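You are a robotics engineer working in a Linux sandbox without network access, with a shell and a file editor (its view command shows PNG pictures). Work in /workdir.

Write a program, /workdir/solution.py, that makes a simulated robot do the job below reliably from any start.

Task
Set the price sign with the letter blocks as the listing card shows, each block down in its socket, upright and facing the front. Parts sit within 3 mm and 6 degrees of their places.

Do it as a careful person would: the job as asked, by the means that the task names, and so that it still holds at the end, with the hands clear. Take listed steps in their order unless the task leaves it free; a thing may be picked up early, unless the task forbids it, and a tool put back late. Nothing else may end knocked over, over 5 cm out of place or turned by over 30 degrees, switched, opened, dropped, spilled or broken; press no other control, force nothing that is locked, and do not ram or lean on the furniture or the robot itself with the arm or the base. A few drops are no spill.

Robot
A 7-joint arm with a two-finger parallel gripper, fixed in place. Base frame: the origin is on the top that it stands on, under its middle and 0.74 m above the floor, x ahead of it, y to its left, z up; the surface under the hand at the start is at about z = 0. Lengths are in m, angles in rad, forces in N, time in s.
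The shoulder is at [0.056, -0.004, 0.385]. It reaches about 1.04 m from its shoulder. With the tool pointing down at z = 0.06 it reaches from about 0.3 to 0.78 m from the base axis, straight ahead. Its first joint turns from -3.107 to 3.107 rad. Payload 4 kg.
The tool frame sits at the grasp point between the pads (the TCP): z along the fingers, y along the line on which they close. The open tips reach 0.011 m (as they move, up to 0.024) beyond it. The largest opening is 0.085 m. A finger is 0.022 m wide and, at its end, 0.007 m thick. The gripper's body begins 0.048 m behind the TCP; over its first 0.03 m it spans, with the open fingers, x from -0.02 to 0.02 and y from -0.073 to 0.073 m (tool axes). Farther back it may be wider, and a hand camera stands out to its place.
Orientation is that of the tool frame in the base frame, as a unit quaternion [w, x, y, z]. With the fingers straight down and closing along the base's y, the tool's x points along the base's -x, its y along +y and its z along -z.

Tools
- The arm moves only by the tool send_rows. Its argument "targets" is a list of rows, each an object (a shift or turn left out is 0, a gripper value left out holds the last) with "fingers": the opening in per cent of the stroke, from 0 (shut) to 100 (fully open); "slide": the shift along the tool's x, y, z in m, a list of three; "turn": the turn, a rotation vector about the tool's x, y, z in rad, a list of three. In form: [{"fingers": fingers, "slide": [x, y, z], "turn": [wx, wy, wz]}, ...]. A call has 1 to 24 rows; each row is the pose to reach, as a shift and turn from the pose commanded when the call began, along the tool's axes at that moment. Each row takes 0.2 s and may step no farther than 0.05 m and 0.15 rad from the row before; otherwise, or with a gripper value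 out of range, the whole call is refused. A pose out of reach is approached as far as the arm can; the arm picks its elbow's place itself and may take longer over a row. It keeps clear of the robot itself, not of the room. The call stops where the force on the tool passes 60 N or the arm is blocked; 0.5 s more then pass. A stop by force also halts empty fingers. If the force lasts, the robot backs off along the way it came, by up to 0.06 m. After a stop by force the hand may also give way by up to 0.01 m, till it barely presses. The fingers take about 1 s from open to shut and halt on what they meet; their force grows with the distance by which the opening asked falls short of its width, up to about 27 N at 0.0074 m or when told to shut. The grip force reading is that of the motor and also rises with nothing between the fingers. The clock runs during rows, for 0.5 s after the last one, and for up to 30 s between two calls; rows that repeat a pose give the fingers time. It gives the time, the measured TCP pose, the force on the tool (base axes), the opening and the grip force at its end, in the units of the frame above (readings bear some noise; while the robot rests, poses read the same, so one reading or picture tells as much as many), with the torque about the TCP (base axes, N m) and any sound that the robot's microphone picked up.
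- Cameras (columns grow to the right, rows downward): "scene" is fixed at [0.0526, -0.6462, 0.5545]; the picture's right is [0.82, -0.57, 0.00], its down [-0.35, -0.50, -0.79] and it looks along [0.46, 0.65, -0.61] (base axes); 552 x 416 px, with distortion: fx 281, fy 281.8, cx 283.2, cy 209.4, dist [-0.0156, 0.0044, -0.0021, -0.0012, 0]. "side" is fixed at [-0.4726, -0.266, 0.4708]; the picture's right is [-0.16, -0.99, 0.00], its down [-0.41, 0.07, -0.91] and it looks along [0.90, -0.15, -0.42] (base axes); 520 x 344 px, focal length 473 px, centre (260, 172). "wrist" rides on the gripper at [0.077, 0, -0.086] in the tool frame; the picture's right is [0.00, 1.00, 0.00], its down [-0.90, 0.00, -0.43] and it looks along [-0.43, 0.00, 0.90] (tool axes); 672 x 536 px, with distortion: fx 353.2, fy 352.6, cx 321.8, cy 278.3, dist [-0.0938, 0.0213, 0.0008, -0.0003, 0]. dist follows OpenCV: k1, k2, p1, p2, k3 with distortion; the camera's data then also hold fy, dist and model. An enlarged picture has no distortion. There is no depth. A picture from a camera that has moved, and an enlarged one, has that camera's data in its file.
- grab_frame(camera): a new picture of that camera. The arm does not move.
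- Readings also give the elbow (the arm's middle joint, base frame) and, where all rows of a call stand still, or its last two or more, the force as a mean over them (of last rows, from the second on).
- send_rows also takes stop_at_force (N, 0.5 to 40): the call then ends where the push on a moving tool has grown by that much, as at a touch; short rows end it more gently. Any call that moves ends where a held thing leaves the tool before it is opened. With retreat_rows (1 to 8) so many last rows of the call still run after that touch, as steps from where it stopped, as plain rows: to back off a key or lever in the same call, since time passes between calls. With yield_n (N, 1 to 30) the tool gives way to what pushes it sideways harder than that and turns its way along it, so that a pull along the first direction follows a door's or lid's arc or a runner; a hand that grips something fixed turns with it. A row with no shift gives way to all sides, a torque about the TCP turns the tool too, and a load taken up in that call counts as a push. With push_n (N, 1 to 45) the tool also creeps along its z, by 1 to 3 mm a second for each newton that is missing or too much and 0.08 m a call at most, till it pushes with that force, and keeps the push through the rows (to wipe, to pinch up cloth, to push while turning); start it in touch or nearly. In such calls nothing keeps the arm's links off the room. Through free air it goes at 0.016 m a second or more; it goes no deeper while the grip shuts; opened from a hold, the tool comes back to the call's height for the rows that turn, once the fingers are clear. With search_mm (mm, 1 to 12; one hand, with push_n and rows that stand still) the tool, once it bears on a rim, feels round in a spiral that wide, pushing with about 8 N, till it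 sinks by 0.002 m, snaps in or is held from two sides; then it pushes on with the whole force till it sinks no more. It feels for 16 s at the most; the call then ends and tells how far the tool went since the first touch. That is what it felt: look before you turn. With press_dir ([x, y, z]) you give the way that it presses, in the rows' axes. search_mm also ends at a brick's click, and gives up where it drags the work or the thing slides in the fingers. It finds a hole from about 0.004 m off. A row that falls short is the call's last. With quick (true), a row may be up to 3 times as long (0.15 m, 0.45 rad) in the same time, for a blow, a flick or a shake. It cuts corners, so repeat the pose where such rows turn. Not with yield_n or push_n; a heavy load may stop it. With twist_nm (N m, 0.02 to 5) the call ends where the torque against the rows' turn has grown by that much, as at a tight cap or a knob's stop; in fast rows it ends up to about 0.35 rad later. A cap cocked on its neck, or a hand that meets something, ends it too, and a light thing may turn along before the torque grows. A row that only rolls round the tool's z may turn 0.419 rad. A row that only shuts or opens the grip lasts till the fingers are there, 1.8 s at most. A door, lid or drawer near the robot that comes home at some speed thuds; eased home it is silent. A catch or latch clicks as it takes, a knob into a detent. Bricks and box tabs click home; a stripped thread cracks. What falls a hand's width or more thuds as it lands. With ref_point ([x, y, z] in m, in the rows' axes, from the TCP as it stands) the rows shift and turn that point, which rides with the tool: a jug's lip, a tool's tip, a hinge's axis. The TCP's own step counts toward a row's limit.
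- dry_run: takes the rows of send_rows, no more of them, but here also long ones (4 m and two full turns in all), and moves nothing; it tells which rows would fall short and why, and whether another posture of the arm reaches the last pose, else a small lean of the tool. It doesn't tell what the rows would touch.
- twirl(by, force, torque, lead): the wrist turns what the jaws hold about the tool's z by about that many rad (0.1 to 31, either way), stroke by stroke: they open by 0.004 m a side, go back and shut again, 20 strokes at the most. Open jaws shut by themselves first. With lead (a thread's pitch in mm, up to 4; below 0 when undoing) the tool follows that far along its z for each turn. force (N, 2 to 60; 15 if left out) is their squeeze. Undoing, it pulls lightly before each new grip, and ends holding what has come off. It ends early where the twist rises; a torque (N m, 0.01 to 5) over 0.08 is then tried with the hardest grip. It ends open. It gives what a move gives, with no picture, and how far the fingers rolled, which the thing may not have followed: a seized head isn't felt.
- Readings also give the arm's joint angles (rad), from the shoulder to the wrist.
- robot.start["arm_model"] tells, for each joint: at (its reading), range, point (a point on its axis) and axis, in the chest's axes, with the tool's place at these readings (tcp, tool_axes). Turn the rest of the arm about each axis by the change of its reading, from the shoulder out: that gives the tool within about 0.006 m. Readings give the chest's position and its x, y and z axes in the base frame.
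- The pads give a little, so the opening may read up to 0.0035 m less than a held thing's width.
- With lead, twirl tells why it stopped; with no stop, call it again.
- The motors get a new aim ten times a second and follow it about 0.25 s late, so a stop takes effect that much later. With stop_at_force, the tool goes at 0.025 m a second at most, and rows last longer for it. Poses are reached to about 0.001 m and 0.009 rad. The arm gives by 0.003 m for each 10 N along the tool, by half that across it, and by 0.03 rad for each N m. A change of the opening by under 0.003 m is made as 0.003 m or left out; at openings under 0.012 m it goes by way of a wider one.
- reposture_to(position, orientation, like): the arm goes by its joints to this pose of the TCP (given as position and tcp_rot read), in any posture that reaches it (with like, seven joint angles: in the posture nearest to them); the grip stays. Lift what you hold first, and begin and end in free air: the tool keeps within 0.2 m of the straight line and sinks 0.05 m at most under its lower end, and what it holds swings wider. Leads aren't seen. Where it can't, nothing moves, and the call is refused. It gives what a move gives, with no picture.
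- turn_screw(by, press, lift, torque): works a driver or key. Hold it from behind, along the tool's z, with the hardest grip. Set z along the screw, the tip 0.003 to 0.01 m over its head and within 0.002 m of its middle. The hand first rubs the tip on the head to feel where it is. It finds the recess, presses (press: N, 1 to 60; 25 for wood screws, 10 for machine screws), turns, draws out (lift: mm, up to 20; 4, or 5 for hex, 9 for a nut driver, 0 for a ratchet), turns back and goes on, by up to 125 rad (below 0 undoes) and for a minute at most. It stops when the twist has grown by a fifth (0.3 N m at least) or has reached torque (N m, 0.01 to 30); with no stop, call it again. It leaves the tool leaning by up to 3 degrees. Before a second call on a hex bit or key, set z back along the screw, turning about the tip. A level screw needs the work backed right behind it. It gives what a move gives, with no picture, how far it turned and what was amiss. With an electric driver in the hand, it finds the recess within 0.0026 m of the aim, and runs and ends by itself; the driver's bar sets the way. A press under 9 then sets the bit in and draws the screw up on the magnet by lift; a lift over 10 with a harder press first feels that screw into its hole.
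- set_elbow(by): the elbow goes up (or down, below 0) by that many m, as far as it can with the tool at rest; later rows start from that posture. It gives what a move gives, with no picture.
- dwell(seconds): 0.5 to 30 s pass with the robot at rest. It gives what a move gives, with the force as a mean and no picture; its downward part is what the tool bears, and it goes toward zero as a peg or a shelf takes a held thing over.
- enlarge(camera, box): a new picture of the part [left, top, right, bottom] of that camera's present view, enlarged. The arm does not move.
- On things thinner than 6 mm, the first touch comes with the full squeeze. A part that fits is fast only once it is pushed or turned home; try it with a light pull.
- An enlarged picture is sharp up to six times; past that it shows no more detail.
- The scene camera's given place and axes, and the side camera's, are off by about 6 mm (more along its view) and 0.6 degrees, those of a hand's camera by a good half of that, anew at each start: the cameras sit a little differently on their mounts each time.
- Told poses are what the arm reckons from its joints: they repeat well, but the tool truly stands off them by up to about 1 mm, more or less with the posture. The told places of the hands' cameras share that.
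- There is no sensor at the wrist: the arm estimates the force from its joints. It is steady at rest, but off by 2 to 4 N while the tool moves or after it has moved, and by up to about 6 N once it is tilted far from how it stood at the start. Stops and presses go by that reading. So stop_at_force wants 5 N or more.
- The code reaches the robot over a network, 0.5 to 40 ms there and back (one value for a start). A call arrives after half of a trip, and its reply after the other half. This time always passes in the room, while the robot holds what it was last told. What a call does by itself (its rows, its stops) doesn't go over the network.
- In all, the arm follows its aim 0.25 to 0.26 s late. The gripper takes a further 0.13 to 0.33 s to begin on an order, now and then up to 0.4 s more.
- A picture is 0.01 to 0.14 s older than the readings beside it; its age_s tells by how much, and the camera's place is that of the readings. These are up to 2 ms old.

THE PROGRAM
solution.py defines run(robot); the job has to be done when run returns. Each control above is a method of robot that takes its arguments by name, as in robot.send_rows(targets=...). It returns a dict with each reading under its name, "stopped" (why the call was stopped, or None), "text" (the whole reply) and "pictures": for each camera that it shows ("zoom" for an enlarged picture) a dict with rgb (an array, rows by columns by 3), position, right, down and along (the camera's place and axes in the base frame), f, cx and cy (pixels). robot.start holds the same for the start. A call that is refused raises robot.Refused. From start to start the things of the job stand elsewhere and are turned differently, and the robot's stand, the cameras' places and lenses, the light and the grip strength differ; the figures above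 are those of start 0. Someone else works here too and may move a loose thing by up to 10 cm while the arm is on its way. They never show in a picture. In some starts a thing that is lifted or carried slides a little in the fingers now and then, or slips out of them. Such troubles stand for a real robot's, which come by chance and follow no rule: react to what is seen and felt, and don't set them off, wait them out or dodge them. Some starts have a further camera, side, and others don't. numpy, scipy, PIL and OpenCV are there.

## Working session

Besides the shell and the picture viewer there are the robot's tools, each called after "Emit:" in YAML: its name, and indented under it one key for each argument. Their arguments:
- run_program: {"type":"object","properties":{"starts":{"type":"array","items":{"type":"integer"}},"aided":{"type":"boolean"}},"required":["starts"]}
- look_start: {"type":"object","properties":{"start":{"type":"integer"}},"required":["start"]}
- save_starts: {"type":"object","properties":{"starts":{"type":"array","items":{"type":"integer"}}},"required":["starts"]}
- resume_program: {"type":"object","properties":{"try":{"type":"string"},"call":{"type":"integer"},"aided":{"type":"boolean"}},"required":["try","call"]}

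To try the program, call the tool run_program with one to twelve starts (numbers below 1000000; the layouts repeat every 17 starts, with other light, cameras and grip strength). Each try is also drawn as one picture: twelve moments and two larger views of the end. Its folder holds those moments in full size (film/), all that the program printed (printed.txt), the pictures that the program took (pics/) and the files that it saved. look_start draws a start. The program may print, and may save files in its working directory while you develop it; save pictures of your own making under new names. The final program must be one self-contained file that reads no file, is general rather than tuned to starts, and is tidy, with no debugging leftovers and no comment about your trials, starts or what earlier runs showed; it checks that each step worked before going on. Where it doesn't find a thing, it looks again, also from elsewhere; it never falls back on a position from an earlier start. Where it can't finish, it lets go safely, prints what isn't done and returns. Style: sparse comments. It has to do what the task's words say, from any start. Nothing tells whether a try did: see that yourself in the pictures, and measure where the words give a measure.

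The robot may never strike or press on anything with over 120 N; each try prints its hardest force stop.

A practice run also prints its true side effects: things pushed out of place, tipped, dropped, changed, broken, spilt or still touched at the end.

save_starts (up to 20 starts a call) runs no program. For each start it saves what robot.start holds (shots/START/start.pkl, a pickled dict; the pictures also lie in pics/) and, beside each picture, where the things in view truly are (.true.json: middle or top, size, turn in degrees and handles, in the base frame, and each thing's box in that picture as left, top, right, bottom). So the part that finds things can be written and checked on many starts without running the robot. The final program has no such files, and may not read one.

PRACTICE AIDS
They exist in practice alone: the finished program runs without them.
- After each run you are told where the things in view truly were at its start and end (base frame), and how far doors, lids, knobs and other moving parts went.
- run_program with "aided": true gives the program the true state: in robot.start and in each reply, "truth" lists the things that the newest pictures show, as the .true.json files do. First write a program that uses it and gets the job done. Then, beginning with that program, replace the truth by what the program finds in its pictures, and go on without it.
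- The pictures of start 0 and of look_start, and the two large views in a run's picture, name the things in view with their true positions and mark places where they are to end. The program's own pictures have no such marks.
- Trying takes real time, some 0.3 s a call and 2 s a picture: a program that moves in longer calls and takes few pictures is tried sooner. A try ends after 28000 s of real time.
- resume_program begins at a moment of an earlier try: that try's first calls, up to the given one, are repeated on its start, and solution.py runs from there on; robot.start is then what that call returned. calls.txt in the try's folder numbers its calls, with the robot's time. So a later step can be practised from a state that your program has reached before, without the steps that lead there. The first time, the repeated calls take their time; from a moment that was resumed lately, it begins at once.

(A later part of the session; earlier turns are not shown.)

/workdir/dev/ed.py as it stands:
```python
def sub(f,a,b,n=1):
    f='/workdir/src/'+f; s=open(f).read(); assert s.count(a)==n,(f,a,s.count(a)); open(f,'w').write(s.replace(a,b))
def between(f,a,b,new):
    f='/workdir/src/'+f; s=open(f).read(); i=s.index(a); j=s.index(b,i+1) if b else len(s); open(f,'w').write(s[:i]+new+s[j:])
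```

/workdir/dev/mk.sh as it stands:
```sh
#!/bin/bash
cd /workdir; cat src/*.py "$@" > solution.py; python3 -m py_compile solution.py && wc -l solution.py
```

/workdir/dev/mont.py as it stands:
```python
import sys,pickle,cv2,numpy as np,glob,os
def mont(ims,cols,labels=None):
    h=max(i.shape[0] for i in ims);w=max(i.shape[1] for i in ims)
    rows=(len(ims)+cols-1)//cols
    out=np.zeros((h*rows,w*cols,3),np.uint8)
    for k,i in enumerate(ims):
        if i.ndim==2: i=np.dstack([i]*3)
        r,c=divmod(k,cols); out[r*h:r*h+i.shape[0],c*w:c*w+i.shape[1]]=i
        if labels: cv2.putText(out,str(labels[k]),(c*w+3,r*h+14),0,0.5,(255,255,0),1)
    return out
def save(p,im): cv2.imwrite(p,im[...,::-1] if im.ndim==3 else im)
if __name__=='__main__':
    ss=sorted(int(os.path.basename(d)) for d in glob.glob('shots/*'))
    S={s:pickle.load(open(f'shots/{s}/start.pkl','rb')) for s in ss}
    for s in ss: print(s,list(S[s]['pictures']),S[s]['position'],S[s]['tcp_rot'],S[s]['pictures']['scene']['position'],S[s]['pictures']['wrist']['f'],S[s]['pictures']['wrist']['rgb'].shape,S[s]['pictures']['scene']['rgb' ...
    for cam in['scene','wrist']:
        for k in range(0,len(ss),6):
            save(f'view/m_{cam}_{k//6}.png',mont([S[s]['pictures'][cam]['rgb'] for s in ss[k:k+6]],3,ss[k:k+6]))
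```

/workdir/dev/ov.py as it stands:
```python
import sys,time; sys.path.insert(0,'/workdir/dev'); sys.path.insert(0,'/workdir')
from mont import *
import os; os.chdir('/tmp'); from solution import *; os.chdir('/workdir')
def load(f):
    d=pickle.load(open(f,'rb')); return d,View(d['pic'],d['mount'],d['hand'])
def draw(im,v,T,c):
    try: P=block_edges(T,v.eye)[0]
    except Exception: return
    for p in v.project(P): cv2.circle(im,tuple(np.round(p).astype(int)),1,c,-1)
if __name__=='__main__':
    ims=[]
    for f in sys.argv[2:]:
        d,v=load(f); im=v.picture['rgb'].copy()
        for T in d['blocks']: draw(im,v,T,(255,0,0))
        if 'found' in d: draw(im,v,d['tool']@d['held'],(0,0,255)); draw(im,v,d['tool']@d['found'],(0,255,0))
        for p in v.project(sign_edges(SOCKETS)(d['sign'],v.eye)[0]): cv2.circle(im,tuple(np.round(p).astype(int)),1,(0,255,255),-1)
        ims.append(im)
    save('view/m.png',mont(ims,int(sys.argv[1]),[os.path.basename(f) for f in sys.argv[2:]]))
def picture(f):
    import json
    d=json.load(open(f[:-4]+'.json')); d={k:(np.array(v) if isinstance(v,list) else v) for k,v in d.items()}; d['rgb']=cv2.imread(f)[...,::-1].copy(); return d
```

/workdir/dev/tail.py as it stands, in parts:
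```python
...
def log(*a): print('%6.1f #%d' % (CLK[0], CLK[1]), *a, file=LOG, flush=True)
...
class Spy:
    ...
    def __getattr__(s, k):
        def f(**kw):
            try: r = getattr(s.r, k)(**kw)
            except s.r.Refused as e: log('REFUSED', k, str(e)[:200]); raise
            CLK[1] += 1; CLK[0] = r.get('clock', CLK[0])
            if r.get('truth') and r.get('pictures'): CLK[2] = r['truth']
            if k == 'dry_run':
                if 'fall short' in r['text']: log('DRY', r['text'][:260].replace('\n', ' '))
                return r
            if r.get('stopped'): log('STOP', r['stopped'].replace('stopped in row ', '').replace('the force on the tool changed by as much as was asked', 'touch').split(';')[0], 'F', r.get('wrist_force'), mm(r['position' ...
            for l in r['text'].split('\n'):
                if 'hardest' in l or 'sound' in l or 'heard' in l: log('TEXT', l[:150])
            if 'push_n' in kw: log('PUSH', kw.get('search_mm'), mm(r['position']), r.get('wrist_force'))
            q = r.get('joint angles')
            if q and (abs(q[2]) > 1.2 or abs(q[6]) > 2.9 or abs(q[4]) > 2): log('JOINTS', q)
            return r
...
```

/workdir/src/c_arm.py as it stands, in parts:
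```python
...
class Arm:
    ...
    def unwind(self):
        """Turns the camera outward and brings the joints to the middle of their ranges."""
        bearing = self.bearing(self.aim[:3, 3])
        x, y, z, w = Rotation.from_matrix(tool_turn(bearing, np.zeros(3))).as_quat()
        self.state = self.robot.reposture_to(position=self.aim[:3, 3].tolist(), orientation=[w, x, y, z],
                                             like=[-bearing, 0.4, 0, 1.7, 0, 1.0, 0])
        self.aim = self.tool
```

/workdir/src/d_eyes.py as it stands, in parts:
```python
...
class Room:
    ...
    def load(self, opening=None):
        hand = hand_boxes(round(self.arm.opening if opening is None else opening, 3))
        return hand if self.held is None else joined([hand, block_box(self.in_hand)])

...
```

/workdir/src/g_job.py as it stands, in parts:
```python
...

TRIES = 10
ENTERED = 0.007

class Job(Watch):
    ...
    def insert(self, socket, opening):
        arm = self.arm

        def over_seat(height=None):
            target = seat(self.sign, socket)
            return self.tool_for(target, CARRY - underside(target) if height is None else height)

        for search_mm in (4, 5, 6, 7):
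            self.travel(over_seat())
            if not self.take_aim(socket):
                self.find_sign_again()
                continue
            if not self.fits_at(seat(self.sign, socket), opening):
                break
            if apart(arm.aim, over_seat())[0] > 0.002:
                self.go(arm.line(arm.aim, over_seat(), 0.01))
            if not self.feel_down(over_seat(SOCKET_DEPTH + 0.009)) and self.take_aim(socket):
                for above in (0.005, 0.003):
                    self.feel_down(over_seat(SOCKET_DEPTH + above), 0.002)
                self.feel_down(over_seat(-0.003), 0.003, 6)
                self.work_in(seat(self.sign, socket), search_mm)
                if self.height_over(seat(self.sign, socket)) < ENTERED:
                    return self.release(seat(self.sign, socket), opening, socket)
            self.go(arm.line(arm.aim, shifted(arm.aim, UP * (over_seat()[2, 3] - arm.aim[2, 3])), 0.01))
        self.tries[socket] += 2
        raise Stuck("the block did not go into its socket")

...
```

```bash
cd /workdir; python3 - <<'E'
import pickle,numpy as np
for s in (0,15):
    d=pickle.load(open(f'shots/{s}/start.pkl','rb')); m=d['arm_model']; print(d['position'],d['joint angles']); print({k:np.round(v,2).tolist() for k,v in m.items() if k in('at','range','axis')})
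E
grep -c JOINTS runs/01[0-4]*/log.txt; grep -v JOINTS runs/014_start17/log.txt | grep -v -e note_sp -e 'hold d' -e ' pre ' | sed -n 30,100p | cut -c1-160
```

```text
[0.3487, -0.3661, 0.2716] [-0.855, 0.501, 0.075, 1.651, -0.044, 0.99, -2.197]
{'at': [-0.86, 0.5, 0.08, 1.65, -0.04, 0.99, -2.2], 'range': [[-3.05, 3.05], [-2.2, 2.2], [-3.05, 3.05], [0.03, 2.53], [-3.05, 3.05], [-2.04, 2.04], [-3.05, 3.05]], 'axis': [[0.0, 0.0, 1.0], [0.75, 0.66, 0.0], [-0.32, 0.36, -0.88], [0.8, 0.6, -0.04], [-0.49, 0.68, 0.55], [0.81, 0.59, 0.0], [-0.0, 0.0, 1.0]]}
[0.5417, -0.0436, 0.2662] [0.407, 0.642, 0.808, 1.613, -0.506, 1.107, -2.608]
{'at': [0.41, 0.64, 0.81, 1.61, -0.51, 1.11, -2.61], 'range': [[-3.05, 3.05], [-2.2, 2.2], [-3.05, 3.05], [0.03, 2.53], [-3.05, 3.05], [-2.04, 2.04], [-3.05, 3.05]], 'axis': [[0.0, 0.0, 1.0], [-0.39, 0.92, 0.0], [-0.55, -0.24, -0.8], [0.26, 0.86, -0.43], [-0.77, 0.46, 0.45], [0.51, 0.86, -0.0], [-0.0, 0.0, 1.0]]}
runs/010_start0/log.txt:0
runs/010_start3/log.txt:1
runs/010_start4/log.txt:0
runs/010_start5/log.txt:0
runs/010_start6/log.txt:0
runs/010_start7/log.txt:1
runs/011_start5/log.txt:0
runs/012_start0/log.txt:5
runs/012_start11/log.txt:1
runs/012_start12/log.txt:1
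runs/012_start13/log.txt:82
runs/012_start8/log.txt:1
runs/012_start9/log.txt:1
runs/013_start14/log.txt:0
runs/013_start15/log.txt:1
runs/013_start16/log.txt:0
runs/013_start17/log.txt:0
runs/014_start14/log.txt:1
runs/014_start15/log.txt:2
runs/014_start16/log.txt:1
runs/014_start17/log.txt:383
 296.8 #158 search -> True
 325.0 #167 free_spot -> [254.3, -553.1, 0.0]
 325.0 #168 pick 1 to [254, -553, 19] up c3.19 tilt 38>52 roll -68>-88 w24
 347.8 #179 STOP 7: touch F [-0.8, 0.1, -2.0] [266.9, -539.6, 42.7]
 347.8 #179 release off [0.3, -0.4, -1.7]
 360.1 #186 pick 1 to [320, -429, 29] up c0.19 tilt 0>0 roll 28>-73 w24
 380.3 #200 STOP 5: touch F [-0.3, 0.9, -0.3] [318.3, -429.4, 66.3]
 383.4 #201 PUSH None [318.3, -429.5, 55.6] [-1.7, 1.4, 9.4]
 383.4 #201 release off [0.1, -0.6, 0.8]
 397.3 #208 pick J to [276, -298, 51] up c1.05 tilt 22>22 roll 8>9 w24
 417.3 #222 STOP 8: touch F [0.0, 1.4, -0.7] [281.4, -302.5, 75.3]
 417.3 #222 release off [-0.2, 0.1, 0.4]
 431.1 #229 pick S to [253, -368, 29] up c1.82 tilt 30>30 roll -8>14 w24
 453.0 #243 STOP 9: touch F [0.0, 1.6, 0.5] [259.5, -374.9, 52.4]
 453.0 #243 release off [0.2, -0.1, 0.1]
 465.8 #250 pick X to [230, -348, 29] up c0.85 tilt 8>8 roll 4>24 w24
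 488.1 #264 STOP 9: touch F [-0.9, 0.0, 1.1] [228.3, -347.1, 56.6]
 488.1 #264 release off [0.4, -0.1, 1.3]
 501.9 #271 pick $ to [297, -409, 29] up c1.14 tilt 8>7 roll -62>16 w24
 514.2 #280 DROP $ [168.0, -230.9, 129.8] 0.0
 514.2 #280 STUCK step the arm stopped on its way (dropped)
 515.5 #281 search $
 515.5 #281 comb ([168.0, -231.0], True)
 527.6 #287 observe [168.0, -230.9, 48.0] gone [] new $~(169,-232,27)1.00
 553.5 #300 search -> True
 572.2 #304 pick $ to [297, -409, 29] up c1.09 tilt 8>7 roll -62>16 w24
 589.3 #315 DROP $ [299.1, -411.2, 128.9] 0.0
 589.3 #315 STUCK step the arm stopped on its way (dropped)
 590.8 #316 search $
 590.8 #316 comb ([299.0, -411.0], True)
 602.0 #322 observe [299.1, -411.2, 48.0] gone [] new ?~_(279,-389,34)0.00
 650.5 #342   sign True [-1.1, 0.2, 0.9] 0.4
 650.5 #342 examine $ ? [278.4, -388.9, 34.6] -> $ True 0.99 True
 650.5 #342 search -> True
 673.1 #351 free_spot -> [214.3, -476.7, 0.9]
 673.1 #352 pick $ to [214, -477, 13] LYING c14.21 tilt 0>0 roll 24>-15 w24
 679.3 #354   sign True [1.0, -0.6, -0.9] -1.3
 694.4 #363 STOP 7: touch F [-0.8, 0.6, -1.0] [214.5, -474.7, 31.9]
 694.4 #363 release off [0.4, 0.1, -0.6]
 716.9 #375 free_spot -> [135.8, -445.6, 0.0]
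 716.9 #376 pick $ to [136, -446, 19] up c6.20 tilt 37>52 roll -25>-33 w24
 739.1 #387 STOP 6: touch F [-0.2, 0.1, 1.1] [122.3, -460.1, 36.3]
 739.1 #387 release off [-0.2, -0.1, 0.4]
 754.0 #394 pick $ to [298, -409, 29] up c0.43 tilt 0>0 roll -52>18 w24
 774.5 #408 STOP 4: touch F [-1.2, 0.6, -0.5] [296.6, -409.0, 66.0]
 777.6 #409 PUSH None [296.8, -408.5, 55.1] [-2.5, 3.1, 10.5]
 777.6 #409 release off [-0.0, 0.1, -0.4]
 791.3 #416 pick 8 to [342, -449, 29] up c0.34 tilt 0>0 roll 8>16 w24
 811.5 #430 STOP 8: touch F [-0.2, 0.3, -1.2] [341.2, -448.7, 54.7]
 811.5 #430 release off [0.1, -0.0, 0.7]
 824.3 #437 pick K to [343, -358, 51] up c0.43 tilt 7>7 roll -5>8 w24
 844.5 #451 release off [0.0, -0.0, -1.0]
 857.3 #458 pick A to [298, -318, 51] up c0.00 tilt 0>0 roll 3>11 w24
 877.4 #472 STOP 9: touch F [-1.1, 1.2, -0.6] [298.6, -317.7, 77.3]
 877.4 #472 release off [-0.0, 0.4, -0.0]
 890.1 #479 pick C to [321, -338, 51] up c0.25 tilt 0>0 roll -90>10 w24
 911.3 #493 STOP 9: touch F [-0.8, 1.0, 0.1] [320.2, -338.2, 79.1]
 911.3 #493 release off [-0.7, -0.0, -0.5]
 923.5 #500 pick T to [388, -399, 51] up c0.01 tilt 0>0 roll 10>8 w24
 942.9 #514 STOP 9: touch F [-0.3, 1.5, -0.7] [386.6, -398.4, 77.9]
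 942.9 #514 release off [-0.3, -0.6, 0.2]
 965.0 #526 free_spot -> [214.6, -476.4, -0.3]
 965.0 #527 pick E to [215, -476, 19] up c3.90 tilt 53>52 roll -18>-75 w24
 988.5 #538 STOP 7: touch F [-0.7, -2.6, 1.3] [193.9, -477.1, 43.3]
 988.5 #538 release off [-0.2, 0.2, 0.1]
1004.4 #545 pick E to [365, -378, 51] up c0.35 tilt 0>0 roll -107>9 w24
1027.3 #559 STOP 9: touch F [-1.7, 0.6, -2.0] [365.0, -378.0, 76.9]
1027.3 #559 release off [-0.1, 0.2, -0.2]
1030.1 #562 inspect 
1069.1 #580 END real 662
```

```bash
cd /workdir; PYTHONPATH=dev python3 - <<'E'
from ed import *
sub('c_arm.py','like=[-bearing,','like=[bearing,')
sub('g_job.py','TRIES = 10\n','TRIES = 18\n')
sub('g_job.py','self.tries[socket] += 2','self.tries[socket] += TRIES // 4')
E
sed -i 's/if q and (abs(q\[2\]) > 1.2/if q and (abs(q[2]) > 1.45/' dev/tail.py
cat > dev/lg.sh <<'E'
#!/bin/bash
for d in "$@"; do echo "== $d"; grep -v -e 'hold d' -e ' pre ' -e 'release off' -e 'STOP [4-9]: touch' -e 'STOP 3: it sank' -e ' #[23][0-9] observe' -e 'note_spares' -e 'examine [X$8S] .*True' -e ' inspect' -e 'PUSH None' -e 'search -> True' -e 'free_spot' -e ' search .$' -e 'STUCK step the arm stopped on its way (dropped' -e 'find_sign ->' -e 'pick . to .*, \(2[89]\|30\|5[012]\)\] up' -e 'sign True \[-\?[01]\..*, -\?[01]\..*, ' runs/$d/log.txt | sed 's/np.float64//g' | cut -c1-${W:-150}; done
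E
dev/mk.sh dev/tail.py dev/tail_drop.py
```

```text
2014 solution.py
```

Emit:
run_program:
  starts: [34,18,20,21,22,23]
  aided: true

```text
start 34: the program ran to its end; ended at 970 s after 583 calls; force stops 0; side effects: none; picture: runs/015_start34/film.png
truly, at the start (base frame, m): price sign base middle [0.308, -0.373, 0.022], turned -42.0 degrees; letter j block middle [0.166, -0.142, 0.027], turned -39.0 degrees; letter a block middle [0.469, -0.446, 0.027], turned -43.0 degrees; letter c block middle [0.557, -0.441, 0.027], turned -131.0 degrees; letter k block middle [0.253, -0.139, 0.027], turned -42.0 degrees; letter e block middle [0.078, -0.145, 0.027], turned -133.0 degrees; letter t block middle [0.474, -0.534, 0.027], turned -41.0 degrees; letter x block middle [0.562, -0.528, 0.027], turned -43.0 degrees; letter s block middle [0.163, -0.055, 0.027], turned -45.0 degrees; dollar sign block middle [0.168, -0.23, 0.027], turned -134.0 degrees; digit one block middle [0.603, -0.482, 0.027], turned -133.0 degrees; digit eight block middle [0.428, -0.493, 0.027], turned -43.0 degrees; letter m block middle [0.123, -0.188, 0.027], turned -45.0 degrees; letter r block middle [0.211, -0.185, 0.027], turned -135.0 degrees; first block board middle [0.166, -0.142, 0.004], turned -43.0 degrees; digit two block middle [0.12, -0.1, 0.027], turned -42.0 degrees
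truly, at the end (base frame, m): price sign base middle [0.308, -0.373, 0.022], turned -42.0 degrees; letter j block middle [0.276, -0.298, 0.051], turned -42.0 degrees; letter a block middle [0.298, -0.318, 0.051], turned -42.0 degrees; letter c block middle [0.32, -0.339, 0.051], turned -42.0 degrees; letter k block middle [0.342, -0.358, 0.051], turned -42.0 degrees; letter e block middle [0.365, -0.378, 0.051], turned -42.0 degrees; letter t block middle [0.387, -0.399, 0.051], turned -42.0 degrees; letter x block middle [0.233, -0.345, 0.031], turned -42.0 degrees; letter s block middle [0.252, -0.369, 0.029], turned -41.0 degrees; dollar sign block middle [0.296, -0.409, 0.029], turned -42.0 degrees; digit one block middle [0.319, -0.429, 0.029], turned -42.0 degrees; digit eight block middle [0.341, -0.448, 0.029], turned -42.0 degrees; letter r block middle [0.211, -0.185, 0.027], turned -135.0 degrees; letter d block middle [0.51, -0.4, 0.027], turned 47.0 degrees; digit three block middle [0.515, -0.487, 0.027], turned 51.0 degrees; letter m block middle [0.123, -0.188, 0.027], turned -45.0 degrees
Looking again: the arm stopped on its way (dropped).
Looking again: the block is no longer where it was.
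Looking again: the block slipped out.
Looking again: no grasp for the block.
Looking again: no grasp for the block.
Looking again: no grasp for the block.
Looking again: the block slipped out.
Looking again: no grasp for the block.
Looking again: no grasp for the block.
Looking again: the block slipped out.
Looking again: no grasp for the block.
Looking again: no grasp for the block.
Looking again: no grasp for the block.
Looking again: no grasp for the block.
Looking again: the block is not between the fingers.
Looking again: the block is no longer where it was.
Looking again: no grasp for the block.
Looking again: no grasp for the block.
Not done: front row, place 1.

start 18: the program ran to its end; ended at 772 s after 472 calls; force stops 0; side effects: none; picture: runs/015_start18/film.png
truly, at the start (base frame, m): price sign base middle [0.484, -0.001, 0.022], turned 12.0 degrees; letter j block middle [0.235, 0.011, 0.027], turned -2.0 degrees; letter a block middle [0.653, 0.023, 0.027], turned -2.0 degrees; letter c block middle [0.715, 0.085, 0.027], turned -90.0 degrees; letter k block middle [0.303, 0.066, 0.027], turned -5.0 degrees; letter e block middle [0.167, -0.044, 0.027], turned -96.0 degrees; letter t block middle [0.715, -0.039, 0.027], turned 0.0 degrees; letter x block middle [0.777, 0.023, 0.027], turned -1.0 degrees; letter s block middle [0.18, 0.079, 0.027], turned -8.0 degrees; dollar sign block middle [0.29, -0.057, 0.027], turned -97.0 degrees; digit one block middle [0.777, 0.085, 0.027], turned -91.0 degrees; digit eight block middle [0.653, -0.039, 0.027], turned -2.0 degrees; listing card middle [0.529, 0.291, 0.133], turned -3.0 degrees; letter d block middle [0.653, 0.085, 0.027], turned 88.0 degrees; digit three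 block middle [0.715, 0.023, 0.027], turned 92.0 degrees; second block board middle [0.715, 0.023, 0.004], turned 0.0 degrees
truly, at the end (base frame, m): price sign base middle [0.484, -0.001, 0.022], turned 12.0 degrees; letter j block middle [0.403, 0.016, 0.051], turned 12.0 degrees; letter a block middle [0.434, 0.022, 0.051], turned 12.0 degrees; letter c block middle [0.462, 0.029, 0.051], turned 12.0 degrees; letter k block middle [0.492, 0.035, 0.051], turned 12.0 degrees; letter e block middle [0.521, 0.041, 0.051], turned 12.0 degrees; letter t block middle [0.551, 0.047, 0.051], turned 12.0 degrees; letter x block middle [0.417, -0.05, 0.029], turned 12.0 degrees; letter s block middle [0.447, -0.043, 0.029], turned 12.0 degrees; dollar sign block middle [0.506, -0.032, 0.029], turned 12.0 degrees; digit one block middle [0.536, -0.025, 0.029], turned 12.0 degrees; digit eight block middle [0.565, -0.019, 0.029], turned 11.0 degrees; letter r block middle [0.297, 0.004, 0.027], turned -98.0 degrees; letter d block middle [0.653, 0.085, 0.027], turned 88.0 degrees; digit three block middle [0.715, 0.023, 0.027], turned 92.0 degrees; second block board middle [0.715, 0.023, 0.004], turned 0.0 degrees
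Looking again: the arm stopped on its way (dropped).
Looking again: the arm stopped on its way (dropped).
Looking again: the arm stopped on its way (dropped).
Looking again: the arm stopped on its way (dropped).
Looking again: the block is no longer where it was.
Looking again: the block is not between the fingers.
Looking again: the block is no longer where it was.
The sign is set as the card shows.

start 20: the program ran to its end; ended at 682 s after 422 calls; force stops 0; side effects: none; picture: runs/015_start20/film.png
truly, at the start (base frame, m): price sign base middle [0.484, -0.02, 0.022], turned 9.0 degrees; letter j block middle [0.245, 0.023, 0.027], turned 4.0 degrees; letter a block middle [0.664, 0.02, 0.027], turned -2.0 degrees; letter c block middle [0.726, 0.081, 0.027], turned -90.0 degrees; letter k block middle [0.307, 0.085, 0.027], turned 1.0 degrees; letter e block middle [0.183, -0.039, 0.027], turned -90.0 degrees; letter t block middle [0.725, -0.043, 0.027], turned 0.0 degrees; letter x block middle [0.788, 0.019, 0.027], turned -2.0 degrees; letter s block middle [0.183, 0.085, 0.027], turned -2.0 degrees; dollar sign block middle [0.307, -0.039, 0.027], turned -91.0 degrees; digit one block middle [0.788, 0.081, 0.027], turned -92.0 degrees; digit eight block middle [0.663, -0.042, 0.027], turned -2.0 degrees; digit three block middle [0.726, 0.019, 0.027], turned 92.0 degrees; letter d block middle [0.664, 0.082, 0.027], turned 88.0 degrees; letter r block middle [0.307, 0.023, 0.027], turned -92.0 degrees; second block board middle [0.726, 0.019, 0.004], turned 0.0 degrees
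truly, at the end (base frame, m): price sign base middle [0.484, -0.02, 0.022], turned 9.0 degrees; letter j block middle [0.404, 0.001, 0.051], turned 10.0 degrees; letter a block middle [0.434, 0.007, 0.051], turned 10.0 degrees; letter c block middle [0.463, 0.011, 0.051], turned 10.0 degrees; letter k block middle [0.493, 0.016, 0.051], turned 9.0 degrees; letter e block middle [0.522, 0.021, 0.051], turned 10.0 degrees; letter t block middle [0.553, 0.026, 0.051], turned 10.0 degrees; letter x block middle [0.416, -0.066, 0.029], turned 10.0 degrees; letter s block middle [0.445, -0.06, 0.029], turned 10.0 degrees; dollar sign block middle [0.504, -0.051, 0.029], turned 10.0 degrees; digit one block middle [0.534, -0.046, 0.029], turned 9.0 degrees; digit eight block middle [0.564, -0.041, 0.029], turned 10.0 degrees; letter r block middle [0.307, 0.023, 0.027], turned -92.0 degrees; letter d block middle [0.664, 0.082, 0.027], turned 88.0 degrees; letter m block middle [0.245, -0.039, 0.027], turned -2.0 degrees; digit three block middle [0.726, 0.019, 0.027], turned 92.0 degrees
Looking again: the arm stopped on its way (dropped).
Looking again: the arm stopped on its way (dropped).
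Looking again: the arm stopped on its way (dropped).
Looking again: the arm stopped on its way (dropped).
Looking again: the block is not between the fingers.
Looking again: the block is no longer where it was.
The sign is set as the card shows.

start 21: the program ran to its end; ended at 776 s after 457 calls; force stops 0; side effects: none; picture: runs/015_start21/film.png
truly, at the start (base frame, m): price sign base middle [0.474, -0.04, 0.022], turned 2.0 degrees; letter j block middle [0.233, 0.025, 0.027], turned 6.0 degrees; letter a block middle [0.66, 0.008, 0.027], turned 0.0 degrees; letter c block middle [0.72, 0.072, 0.027], turned -88.0 degrees; letter k block middle [0.293, 0.089, 0.027], turned 3.0 degrees; letter e block middle [0.174, -0.04, 0.027], turned -88.0 degrees; letter t block middle [0.724, -0.051, 0.027], turned 2.0 degrees; letter x block middle [0.784, 0.013, 0.027], turned 1.0 degrees; letter s block middle [0.169, 0.084, 0.027], turned 0.0 degrees; dollar sign block middle [0.298, -0.035, 0.027], turned -89.0 degrees; digit one block middle [0.782, 0.075, 0.027], turned -89.0 degrees; digit eight block middle [0.662, -0.054, 0.027], turned 0.0 degrees
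truly, at the end (base frame, m): price sign base middle [0.474, -0.04, 0.022], turned 2.0 degrees; letter j block middle [0.485, -0.181, 0.012], turned -131.0 degrees; letter a block middle [0.428, -0.008, 0.051], turned 2.0 degrees; letter c block middle [0.458, -0.006, 0.051], turned 2.0 degrees; letter k block middle [0.488, -0.005, 0.051], turned 3.0 degrees; letter e block middle [0.518, -0.003, 0.051], turned 3.0 degrees; letter t block middle [0.548, -0.002, 0.051], turned 1.0 degrees; letter x block middle [0.4, -0.077, 0.029], turned 2.0 degrees; letter s block middle [0.43, -0.075, 0.029], turned 3.0 degrees; dollar sign block middle [0.541, -0.181, 0.012], turned 132.0 degrees; digit one block middle [0.521, -0.072, 0.029], turned 3.0 degrees; digit eight block middle [0.55, -0.071, 0.029], turned 2.0 degrees; letter r block middle [0.294, 0.029, 0.027], turned -90.0 degrees; letter d block middle [0.658, 0.07, 0.027], turned 90.0 degrees; letter m block middle [0.236, -0.037, 0.027], turned 0.0 degrees; digit three block middle [0.722, 0.011, 0.027], turned 94.0 degrees
Looking again: the block is not between the fingers.
Looking again: the block is no longer where it was.
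Looking again: the arm stopped on its way (dropped).
Looking again: no free place to set a block down.
Looking again: no free place to set a block down.
Looking again: no free place to set a block down.
Looking again: no free place to set a block down.
Looking again: no free place to set a block down.
Looking again: no free place to set a block down.
Looking again: no free place to set a block down.
Looking again: no free place to set a block down.
Looking again: no free place to set a block down.
Looking again: no free place to set a block down.
Looking again: no free place to set a block down.
Looking again: no free place to set a block down.
Looking again: no free place to set a block down.
Looking again: no free place to set a block down.
Looking again: no free place to set a block down.
Looking again: the arm stopped on its way (dropped).
Looking again: the arm stopped on its way (dropped).
Looking again: the arm stopped on its way (dropped).
Looking again: no free place to set a block down.
Looking again: no free place to set a block down.
Looking again: no free place to set a block down.
Looking again: no free place to set a block down.
Looking again: no free place to set a block down.
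Looking again: no free place to set a block down.
Looking again: no free place to set a block down.
Looking again: no free place to set a block down.
Looking again: no free place to set a block down.
Looking again: no free place to set a block down.
Looking again: no free place to set a block down.
Not done: back row, place 1.
Not done: front row, place 4.

start 22: the program ran to its end; ended at 736 s after 458 calls; force stops 0; side effects: none; picture: runs/015_start22/film.png
truly, at the start (base frame, m): price sign base middle [0.473, 0.006, 0.022], turned 6.0 degrees; letter j block middle [0.234, 0.023, 0.027], turned 1.0 degrees; letter a block middle [0.662, 0.025, 0.027], turned -2.0 degrees; letter c block middle [0.725, 0.087, 0.027], turned -90.0 degrees; letter k block middle [0.299, 0.082, 0.027], turned -1.0 degrees; letter e block middle [0.17, -0.036, 0.027], turned -93.0 degrees; letter t block middle [0.724, -0.037, 0.027], turned 0.0 degrees; letter x block middle [0.786, 0.024, 0.027], turned -2.0 degrees; letter s block middle [0.175, 0.087, 0.027], turned -4.0 degrees; dollar sign block middle [0.294, -0.042, 0.027], turned -94.0 degrees; digit one block middle [0.787, 0.086, 0.027], turned -92.0 degrees; digit eight block middle [0.662, -0.037, 0.027], turned -2.0 degrees; listing card middle [0.489, 0.3, 0.133], turned 5.0 degrees; letter d block middle [0.663, 0.087, 0.027], turned 88.0 degrees; letter r block middle [0.296, 0.02, 0.027], turned -94.0 degrees; digit five block middle [0.237, 0.085, 0.027], turned -5.0 degrees
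truly, at the end (base frame, m): price sign base middle [0.474, 0.006, 0.022], turned 5.0 degrees; letter j block middle [0.396, 0.032, 0.051], turned 5.0 degrees; letter a block middle [0.426, 0.035, 0.051], turned 6.0 degrees; letter c block middle [0.456, 0.038, 0.051], turned 7.0 degrees; letter k block middle [0.486, 0.041, 0.051], turned 6.0 degrees; letter e block middle [0.515, 0.044, 0.051], turned 6.0 degrees; letter t block middle [0.545, 0.047, 0.051], turned 5.0 degrees; letter x block middle [0.402, -0.035, 0.029], turned 6.0 degrees; letter s block middle [0.432, -0.032, 0.029], turned 5.0 degrees; dollar sign block middle [0.492, -0.027, 0.029], turned 6.0 degrees; digit one block middle [0.522, -0.024, 0.029], turned 6.0 degrees; digit eight block middle [0.551, -0.021, 0.029], turned 6.0 degrees; letter r block middle [0.296, 0.02, 0.027], turned -94.0 degrees; letter d block middle [0.663, 0.087, 0.027], turned 88.0 degrees; letter m block middle [0.232, -0.039, 0.027], turned -5.0 degrees; digit three block middle [0.724, 0.025, 0.027], turned 92.0 degrees
Looking again: the arm stopped on its way (dropped).
Looking again: the arm stopped on its way (dropped).
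Looking again: the block slipped out.
Looking again: the arm stopped on its way (dropped).
Looking again: something is in the fingers' way.
The sign is set as the card shows.

start 23: the program ran to its end; ended at 1212 s after 719 calls; force stops 0; side effects: none; picture: runs/015_start23/film.png
truly, at the start (base frame, m): price sign base middle [0.48, 0.022, 0.022], turned 0.0 degrees; letter j block middle [0.241, 0.031, 0.027], turned 5.0 degrees; letter a block middle [0.662, 0.004, 0.027], turned 4.0 degrees; letter c block middle [0.718, 0.072, 0.027], turned -84.0 degrees; letter k block middle [0.302, 0.094, 0.027], turned 2.0 degrees; letter e block middle [0.18, -0.032, 0.027], turned -90.0 degrees; letter t block middle [0.73, -0.051, 0.027], turned 6.0 degrees; letter x block middle [0.786, 0.016, 0.027], turned 4.0 degrees; letter s block middle [0.178, 0.092, 0.027], turned -1.0 degrees; dollar sign block middle [0.304, -0.03, 0.027], turned -90.0 degrees; digit one block middle [0.78, 0.078, 0.027], turned -86.0 degrees; digit eight block middle [0.668, -0.057, 0.027], turned 4.0 degrees; listing card middle [0.47, 0.297, 0.133], turned 1.0 degrees; digit five block middle [0.24, 0.093, 0.027], turned -2.0 degrees; letter d block middle [0.656, 0.066, 0.027], turned 94.0 degrees; letter r block middle [0.303, 0.032, 0.027], turned -91.0 degrees
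truly, at the end (base frame, m): price sign base middle [0.48, 0.022, 0.022], turned 0.0 degrees; letter j block middle [0.405, 0.055, 0.051], turned 0.0 degrees; letter a block middle [0.435, 0.055, 0.051], turned 1.0 degrees; letter c block middle [0.465, 0.055, 0.051], turned 1.0 degrees; letter k block middle [0.495, 0.055, 0.051], turned 0.0 degrees; letter e block middle [0.525, 0.056, 0.051], turned 0.0 degrees; letter t block middle [0.555, 0.056, 0.051], turned 1.0 degrees; letter x block middle [0.398, -0.077, 0.012], turned 145.0 degrees; letter s block middle [0.435, -0.013, 0.029], turned 1.0 degrees; dollar sign block middle [0.496, -0.012, 0.029], turned 0.0 degrees; digit one block middle [0.526, -0.013, 0.029], turned 0.0 degrees; digit eight block middle [0.556, -0.012, 0.029], turned 0.0 degrees; letter r block middle [0.303, 0.032, 0.027], turned -91.0 degrees; letter d block middle [0.656, 0.066, 0.027], turned 94.0 degrees; letter m block middle [0.242, -0.031, 0.027], turned -1.0 degrees; digit three block middle [0.724, 0.01, 0.027], turned 98.0 degrees
Looking again: the block slipped out.
Looking again: the block slipped out.
Looking again: the block slipped out.
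Looking again: the arm stopped on its way (stopped in row 5: the held thing left the tool; the commanded pose is now the measured one).
Looking again: the arm stopped on its way (dropped).
Not done: front row, place 1.
```

```bash
cd /workdir; dev/lg.sh 015_start34 | awk '!s[$3$4$5$6$7$8]++' | head -60;  dev/lg.sh 015_start21 | awk '!s[$3$4$5$6$7$8]++' | head -40
```

```text
== 015_start34
 103.3 #63 PUSH 4 [317.0, -430.2, 54.2] [-1.4, 0.9, 0.9]
 112.2 #69 observe [166.4, -141.5, 27.0] gone [] new ?~(121,-98,27)0.75
 180.9 #115 DROP X [267.6, -365.8, 124.2] 0.0
 182.2 #116 comb ([268.0, -366.0], True)
 194.0 #126 comb ([282.0, -402.0], False)
 203.3 #129 comb ([164.0, -293.0], False)
 206.2 #132 comb ([390.0, -284.0], False)
 209.3 #135 comb ([174.0, -519.0], False)
 212.6 #138 observe [173.9, -519.5, 48.0] gone [] new ?~_(194,-512,12)0.00
 223.1 #145   leaning [194.8, -512.1, 12.5] tilt 89 ('letter x block', [0.8, -0.1, 0.5], 90)
 250.6 #156 pick X to [133, -443, 18] up c3.34 tilt 44>45 roll -92>25 w24
 289.7 #175 observe [132.1, -441.0, 18.2] gone [('X', [132.1, -441.0, 18.2])] new X~(134,-444,19)1.00
 289.7 #175 STUCK step the block is no longer where it was
 315.3 #193 DROP X [229.9, -347.7, 118.4] 0.0
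 315.3 #193 STUCK step the block slipped out
 316.6 #194 comb ([230.0, -348.0], True)
 318.6 #197 observe [229.9, -347.7, 48.0] gone [] new X~_(231,-346,34)0.96
 328.8 #204   leaning [233.2, -344.3, 31.5] tilt 58 ('letter x block', [0.2, 0.7, 0.5], 57)
 358.4 #211 STUCK step no grasp for the block
 423.4 #249   sign True [0.4, 2.0, -0.4] -1.3
 462.4 #276 DROP K [344.2, -358.4, 97.2] 0.0
 465.1 #278 comb ([344.0, -358.0], True)
 467.1 #281 observe [344.2, -358.4, 48.0] gone [] new K(342,-357,51)1.00
 539.3 #326 DROP C [318.7, -336.5, 108.1] 0.0
 541.3 #328 comb ([319.0, -336.0], True)
 543.1 #331 observe [318.7, -336.5, 48.0] gone [] new ?~_(302,-350,56)0.00
 559.3 #340 examine C ? [303.1, -350.4, 56.1] -> C True 1.0 True
 562.4 #344 pick C to [194, -498, 19] up c2.86 tilt 45>45 roll -54>-85 w24
 568.7 #346 observe [303.1, -350.4, 56.1] gone [] new ?~(231,-348,29)0.00
 639.4 #390   sign True [0.4, -2.0, 0.4] -0.1
 657.5 #401   sign True [0.3, 2.6, -0.6] -0.9
 679.2 #416   sign True [-0.1, -2.1, 0.5] -0.1
 682.1 #420 pick E to [194, -498, 19] up c4.04 tilt 52>52 roll -17>-73 w24
 738.8 #449 STUCK step the block is not between the fingers
 741.7 #453 observe [191.0, -498.8, 19.1] gone [('E', [191.0, -498.8, 19.1])] new 
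 741.7 #453 comb ([191.0, -499.0], True)
 743.7 #456 observe [191.0, -498.8, 48.0] gone [] new E(265,-461,19)1.00
 757.0 #464 comb ([173.0, -521.0], False)
 766.2 #467 observe [172.8, -521.0, 48.0] gone [] new E(266,-461,19)1.00
 770.4 #470 observe [172.8, -521.0, 48.0] gone [('$', [296.1, -408.9, 28.0])] new 
 776.6 #474 comb ([296.0, -409.0], True)
 786.9 #477 observe [296.1, -408.9, 48.0] gone [] new $~(297,-408,29)1.00
 820.4 #492 observe [297.4, -408.1, 29.0] gone [] new ?~(274,-434,41)0.76
 834.2 #499 observe [296.3, -408.0, 28.7] gone [('?', [275.9, -434.6, 41.3])] new 
 848.3 #507 pick $ to [194, -498, 18] up c0.65 tilt 0>0 roll 17>-13 w24
 969.7 #583 observe [308.9, -371.6, -0.2] gone [] new ?~(231,-346,29)0.00
 969.7 #583 END real 945
== 015_start21
  94.9 #55 STUCK step the block is not between the fingers
 100.4 #59 observe [781.5, 74.1, 27.0] gone [('1', [781.5, 74.1, 27.0])] new 1(755,59,27)1.00
 100.4 #59 STUCK step the block is no longer where it was
 163.5 #95 PUSH 4 [517.1, 6.7, 80.0] [0.3, 0.9, 0.9]
 183.9 #109 DROP J [335.1, 3.4, 127.2] 0.0
 185.3 #110 comb ([335.0, 3.0], True)
 188.9 #113 observe [335.1, 3.4, 48.0] gone [('$', [297.1, -35.1, 27.0])] new J_(347,1,20)0.99 S$~(297,-39,27)0.97
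 194.5 #116 observe [335.1, 3.4, 48.0] gone [] new ?~(261,-40,27)0.00
 201.3 #120 observe [335.1, 3.4, 48.0] gone [('?', [260.8, -39.9, 27.0])] new 
 212.2 #124 pick J to [485, -181, 12] LYING c12.54 tilt 7>8 roll 2>-17 w24
 237.3 #139 STUCK step no free place to set a block down
 284.5 #150   sign True [-1.7, 3.0, 1.0] -10.1
 298.8 #158 PUSH 4 [438.0, -74.6, 52.9] [-0.3, -0.1, 1.2]
 329.2 #181 pick S$ to [490, -72, 29] up c1.65 tilt 15>15 roll -60>11 w24
 347.9 #191 DROP S$ [407.4, -59.6, 129.6] 0.0
 349.4 #192 comb ([407.0, -60.0], True)
 351.8 #195 observe [407.4, -59.6, 48.0] gone [('g', [292.7, 23.2, 27.0]), ('J', [484.5, -181.3, 12.0])] new 
 362.2 #202 comb ([475.0, -78.0], False)
 371.3 #205 comb ([315.0, -87.0], False)
 374.1 #208 comb ([466.0, 81.0], False)
 377.4 #211   sign True [3.1, 0.3, -0.4] -0.8
 377.4 #211 comb ([306.0, 72.0], False)
 380.3 #214 observe [306.1, 72.3, 48.0] gone [] new g(279,32,27)1.00 ?~(336,16,19)0.00
 384.2 #217 observe [306.1, 72.3, 48.0] gone [('?', [335.7, 15.7, 19.0])] new ?~(356,-10,19)0.00
 389.8 #220   leaning [336.9, 14.3, 18.3] tilt 69 ('dollar sign block', [0.9, 0.3, 0.3], 68)
 409.4 #227 pick S$ to [564, -175, 12] LYING c12.59 tilt 21>0 roll -1>22 w24
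 439.1 #245 pick S$ to [404, -184, 19] up c5.66 tilt 37>52 roll 36>-66 w24
 456.6 #255 DROP S$ [509.8, -180.9, 117.6] 0.0
 457.9 #256 comb ([510.0, -181.0], True)
 460.4 #259 observe [509.8, -180.9, 48.0] gone [('1', [522.9, -70.8, 29.1])] new J_(485,-181,12)1.00 ?~_(541,-181,12)0.00 1_(517,-65,34)0.99
 463.5 #262 observe [509.8, -180.9, 48.0] gone [('S', [433.0, -75.8, 29.1])] new 
 470.9 #266   leaning [540.4, -180.5, 11.2] tilt 90 ('dollar sign block', [-0.6, 0.5, -0.8], 90)
 495.4 #273 comb ([433.0, -76.0], True)
 499.3 #276   sign True [-3.2, 0.6, -0.1] 2.7
 499.3 #276 observe [433.0, -75.8, 48.0] gone [('J', [484.2, -182.4, 12.0])] new S~(430,-75,29)1.00 1(520,-70,29)0.99
 503.8 #279   leaning [486.9, -180.5, 11.3] tilt 89 ('letter j block', [1.9, 0.5, -0.7], 90)
 545.3 #299 pick S to [401, -183, 19] up c0.65 tilt 0>0 roll 15>-14 w24
 558.1 #309 DROP S [401.0, -183.7, 130.1] 0.0
 559.6 #310 comb ([401.0, -184.0], True)
```

```bash
cd /workdir; dev/lg.sh 015_start23 | grep -v comb | tail -22; grep -c comb runs/015_start23/log.txt
```

```text
 468.8 #294 observe [327.8, -96.5, 12.0] gone [('?', [327.8, -96.5, 12.0])] new 
 468.8 #294 examine X ? [327.8, -96.5, 12.0] -> ? False 0 False
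 481.9 #306 observe [320.1, -178.9, 48.0] gone [] new ?~_(328,-96,12)0.00
 492.3 #313 observe [320.1, -178.9, 48.0] gone [('?', [327.3, -96.5, 12.0])] new ?~_(328,-96,12)0.00
 492.3 #313   leaning [328.0, -96.3, 12.5] tilt 89 ('letter x block', [-0.0, -0.3, 0.5], 90)
 507.3 #316 observe [328.0, -96.3, 12.5] gone [('?', [328.0, -96.3, 12.5])] new 
 507.3 #316 examine X ? [328.0, -96.3, 12.5] -> ? False 0 False
 529.9 #329 observe [320.1, -18.9, 48.0] gone [] new ?~_(328,-96,12)0.00
 551.0 #339 observe [327.7, -96.4, 12.0] gone [('?', [327.7, -96.4, 12.0])] new 
 551.0 #339 examine X ? [327.7, -96.4, 12.0] -> ? False 0 False
 611.0 #370 observe [320.1, -178.9, 48.0] gone [] new ?~_(329,-96,12)0.00
 858.6 #504 search -> False
 868.4 #507 observe [403.2, -12.9, 48.0] gone [] new ?~_(327,-97,12)0.00
 923.5 #534 pick X to [481, -149, 12] LYING c0.73 tilt 7>8 roll 3>18 w24
 934.0 #542 STOP 5: the held thing left the tool F [-0.6, -2.3, -1.1] [437.7, -131.5, 116.6]
 934.0 #542 TEXT heard: thud
 934.0 #542 STUCK step the arm stopped on its way (stopped in row 5: the held thing left the tool; the commanded pose is now the measured one)
 937.3 #546 observe [437.7, -131.5, 48.0] gone [] new ?~_(399,-166,12)0.00
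 965.5 #560 pick X to [481, -149, 19] up c4.47 tilt 38>52 roll -85>-80 w24
 984.6 #570 DROP X [430.4, -126.3, 123.9] 0.0
 989.3 #574 observe [430.4, -126.3, 48.0] gone [] new ?~_(398,-76,12)0.00
1212.3 #719 END real 1156
33
```

```bash
cd /workdir; ls runs/015_start34/{19,20}*.pkl; python3 dev/ov.py 2 runs/015_start34/204_obs.pkl runs/015_start21/211_obs.pkl runs/015_start23/294_obs.pkl runs/015_start23/316_obs.pkl 2>&1 | tail -1; awk '$1>989' runs/015_start23/log.txt | grep -v comb | head
```

```text
runs/015_start34/197_obs.pkl
runs/015_start34/200_obs.pkl
runs/015_start34/204_obs.pkl
 989.3 #574 observe [430.4, -126.3, 48.0] gone [] new ?~_(398,-76,12)0.00
1041.4 #599 examine X ? [397.4, -77.3, 12.0] -> X True 0.99 True
1041.4 #599 search -> True
1041.4 #600 pick $ to [496, -13, 29] up c1.87 tilt 15>15 roll -66>2 w24
1054.6 #606   pre [1.7, 0.3, 25.6] true [1.6, -0.3, 26.0] up [-255.4, -2.3, -966.8]
1061.8 #610   hold d [0.0, -0.3, 0.5] rot [-0.2, 0.0, -3.0]  ('err', [-0.4, -0.1, 0.2], 0, 'true', [2.0, -0.2, 25.8])
1065.0 #612   hold d [-0.0, 0.3, -0.3] rot [-0.3, -0.0, 0.9]  ('err', [-0.1, -0.3, -0.8], 0, 'true', [1.8, 0.3, 26.6])
1070.2 #615 STOP 9: touch F [-1.2, 0.5, 0.3] [500.6, -12.6, 54.4]
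1070.2 #615 release off [0.4, -0.1, 0.1]
1073.8 #619 pick 8 to [554, -13, 29] up c0.34 tilt 0>0 roll 8>2 w24
```

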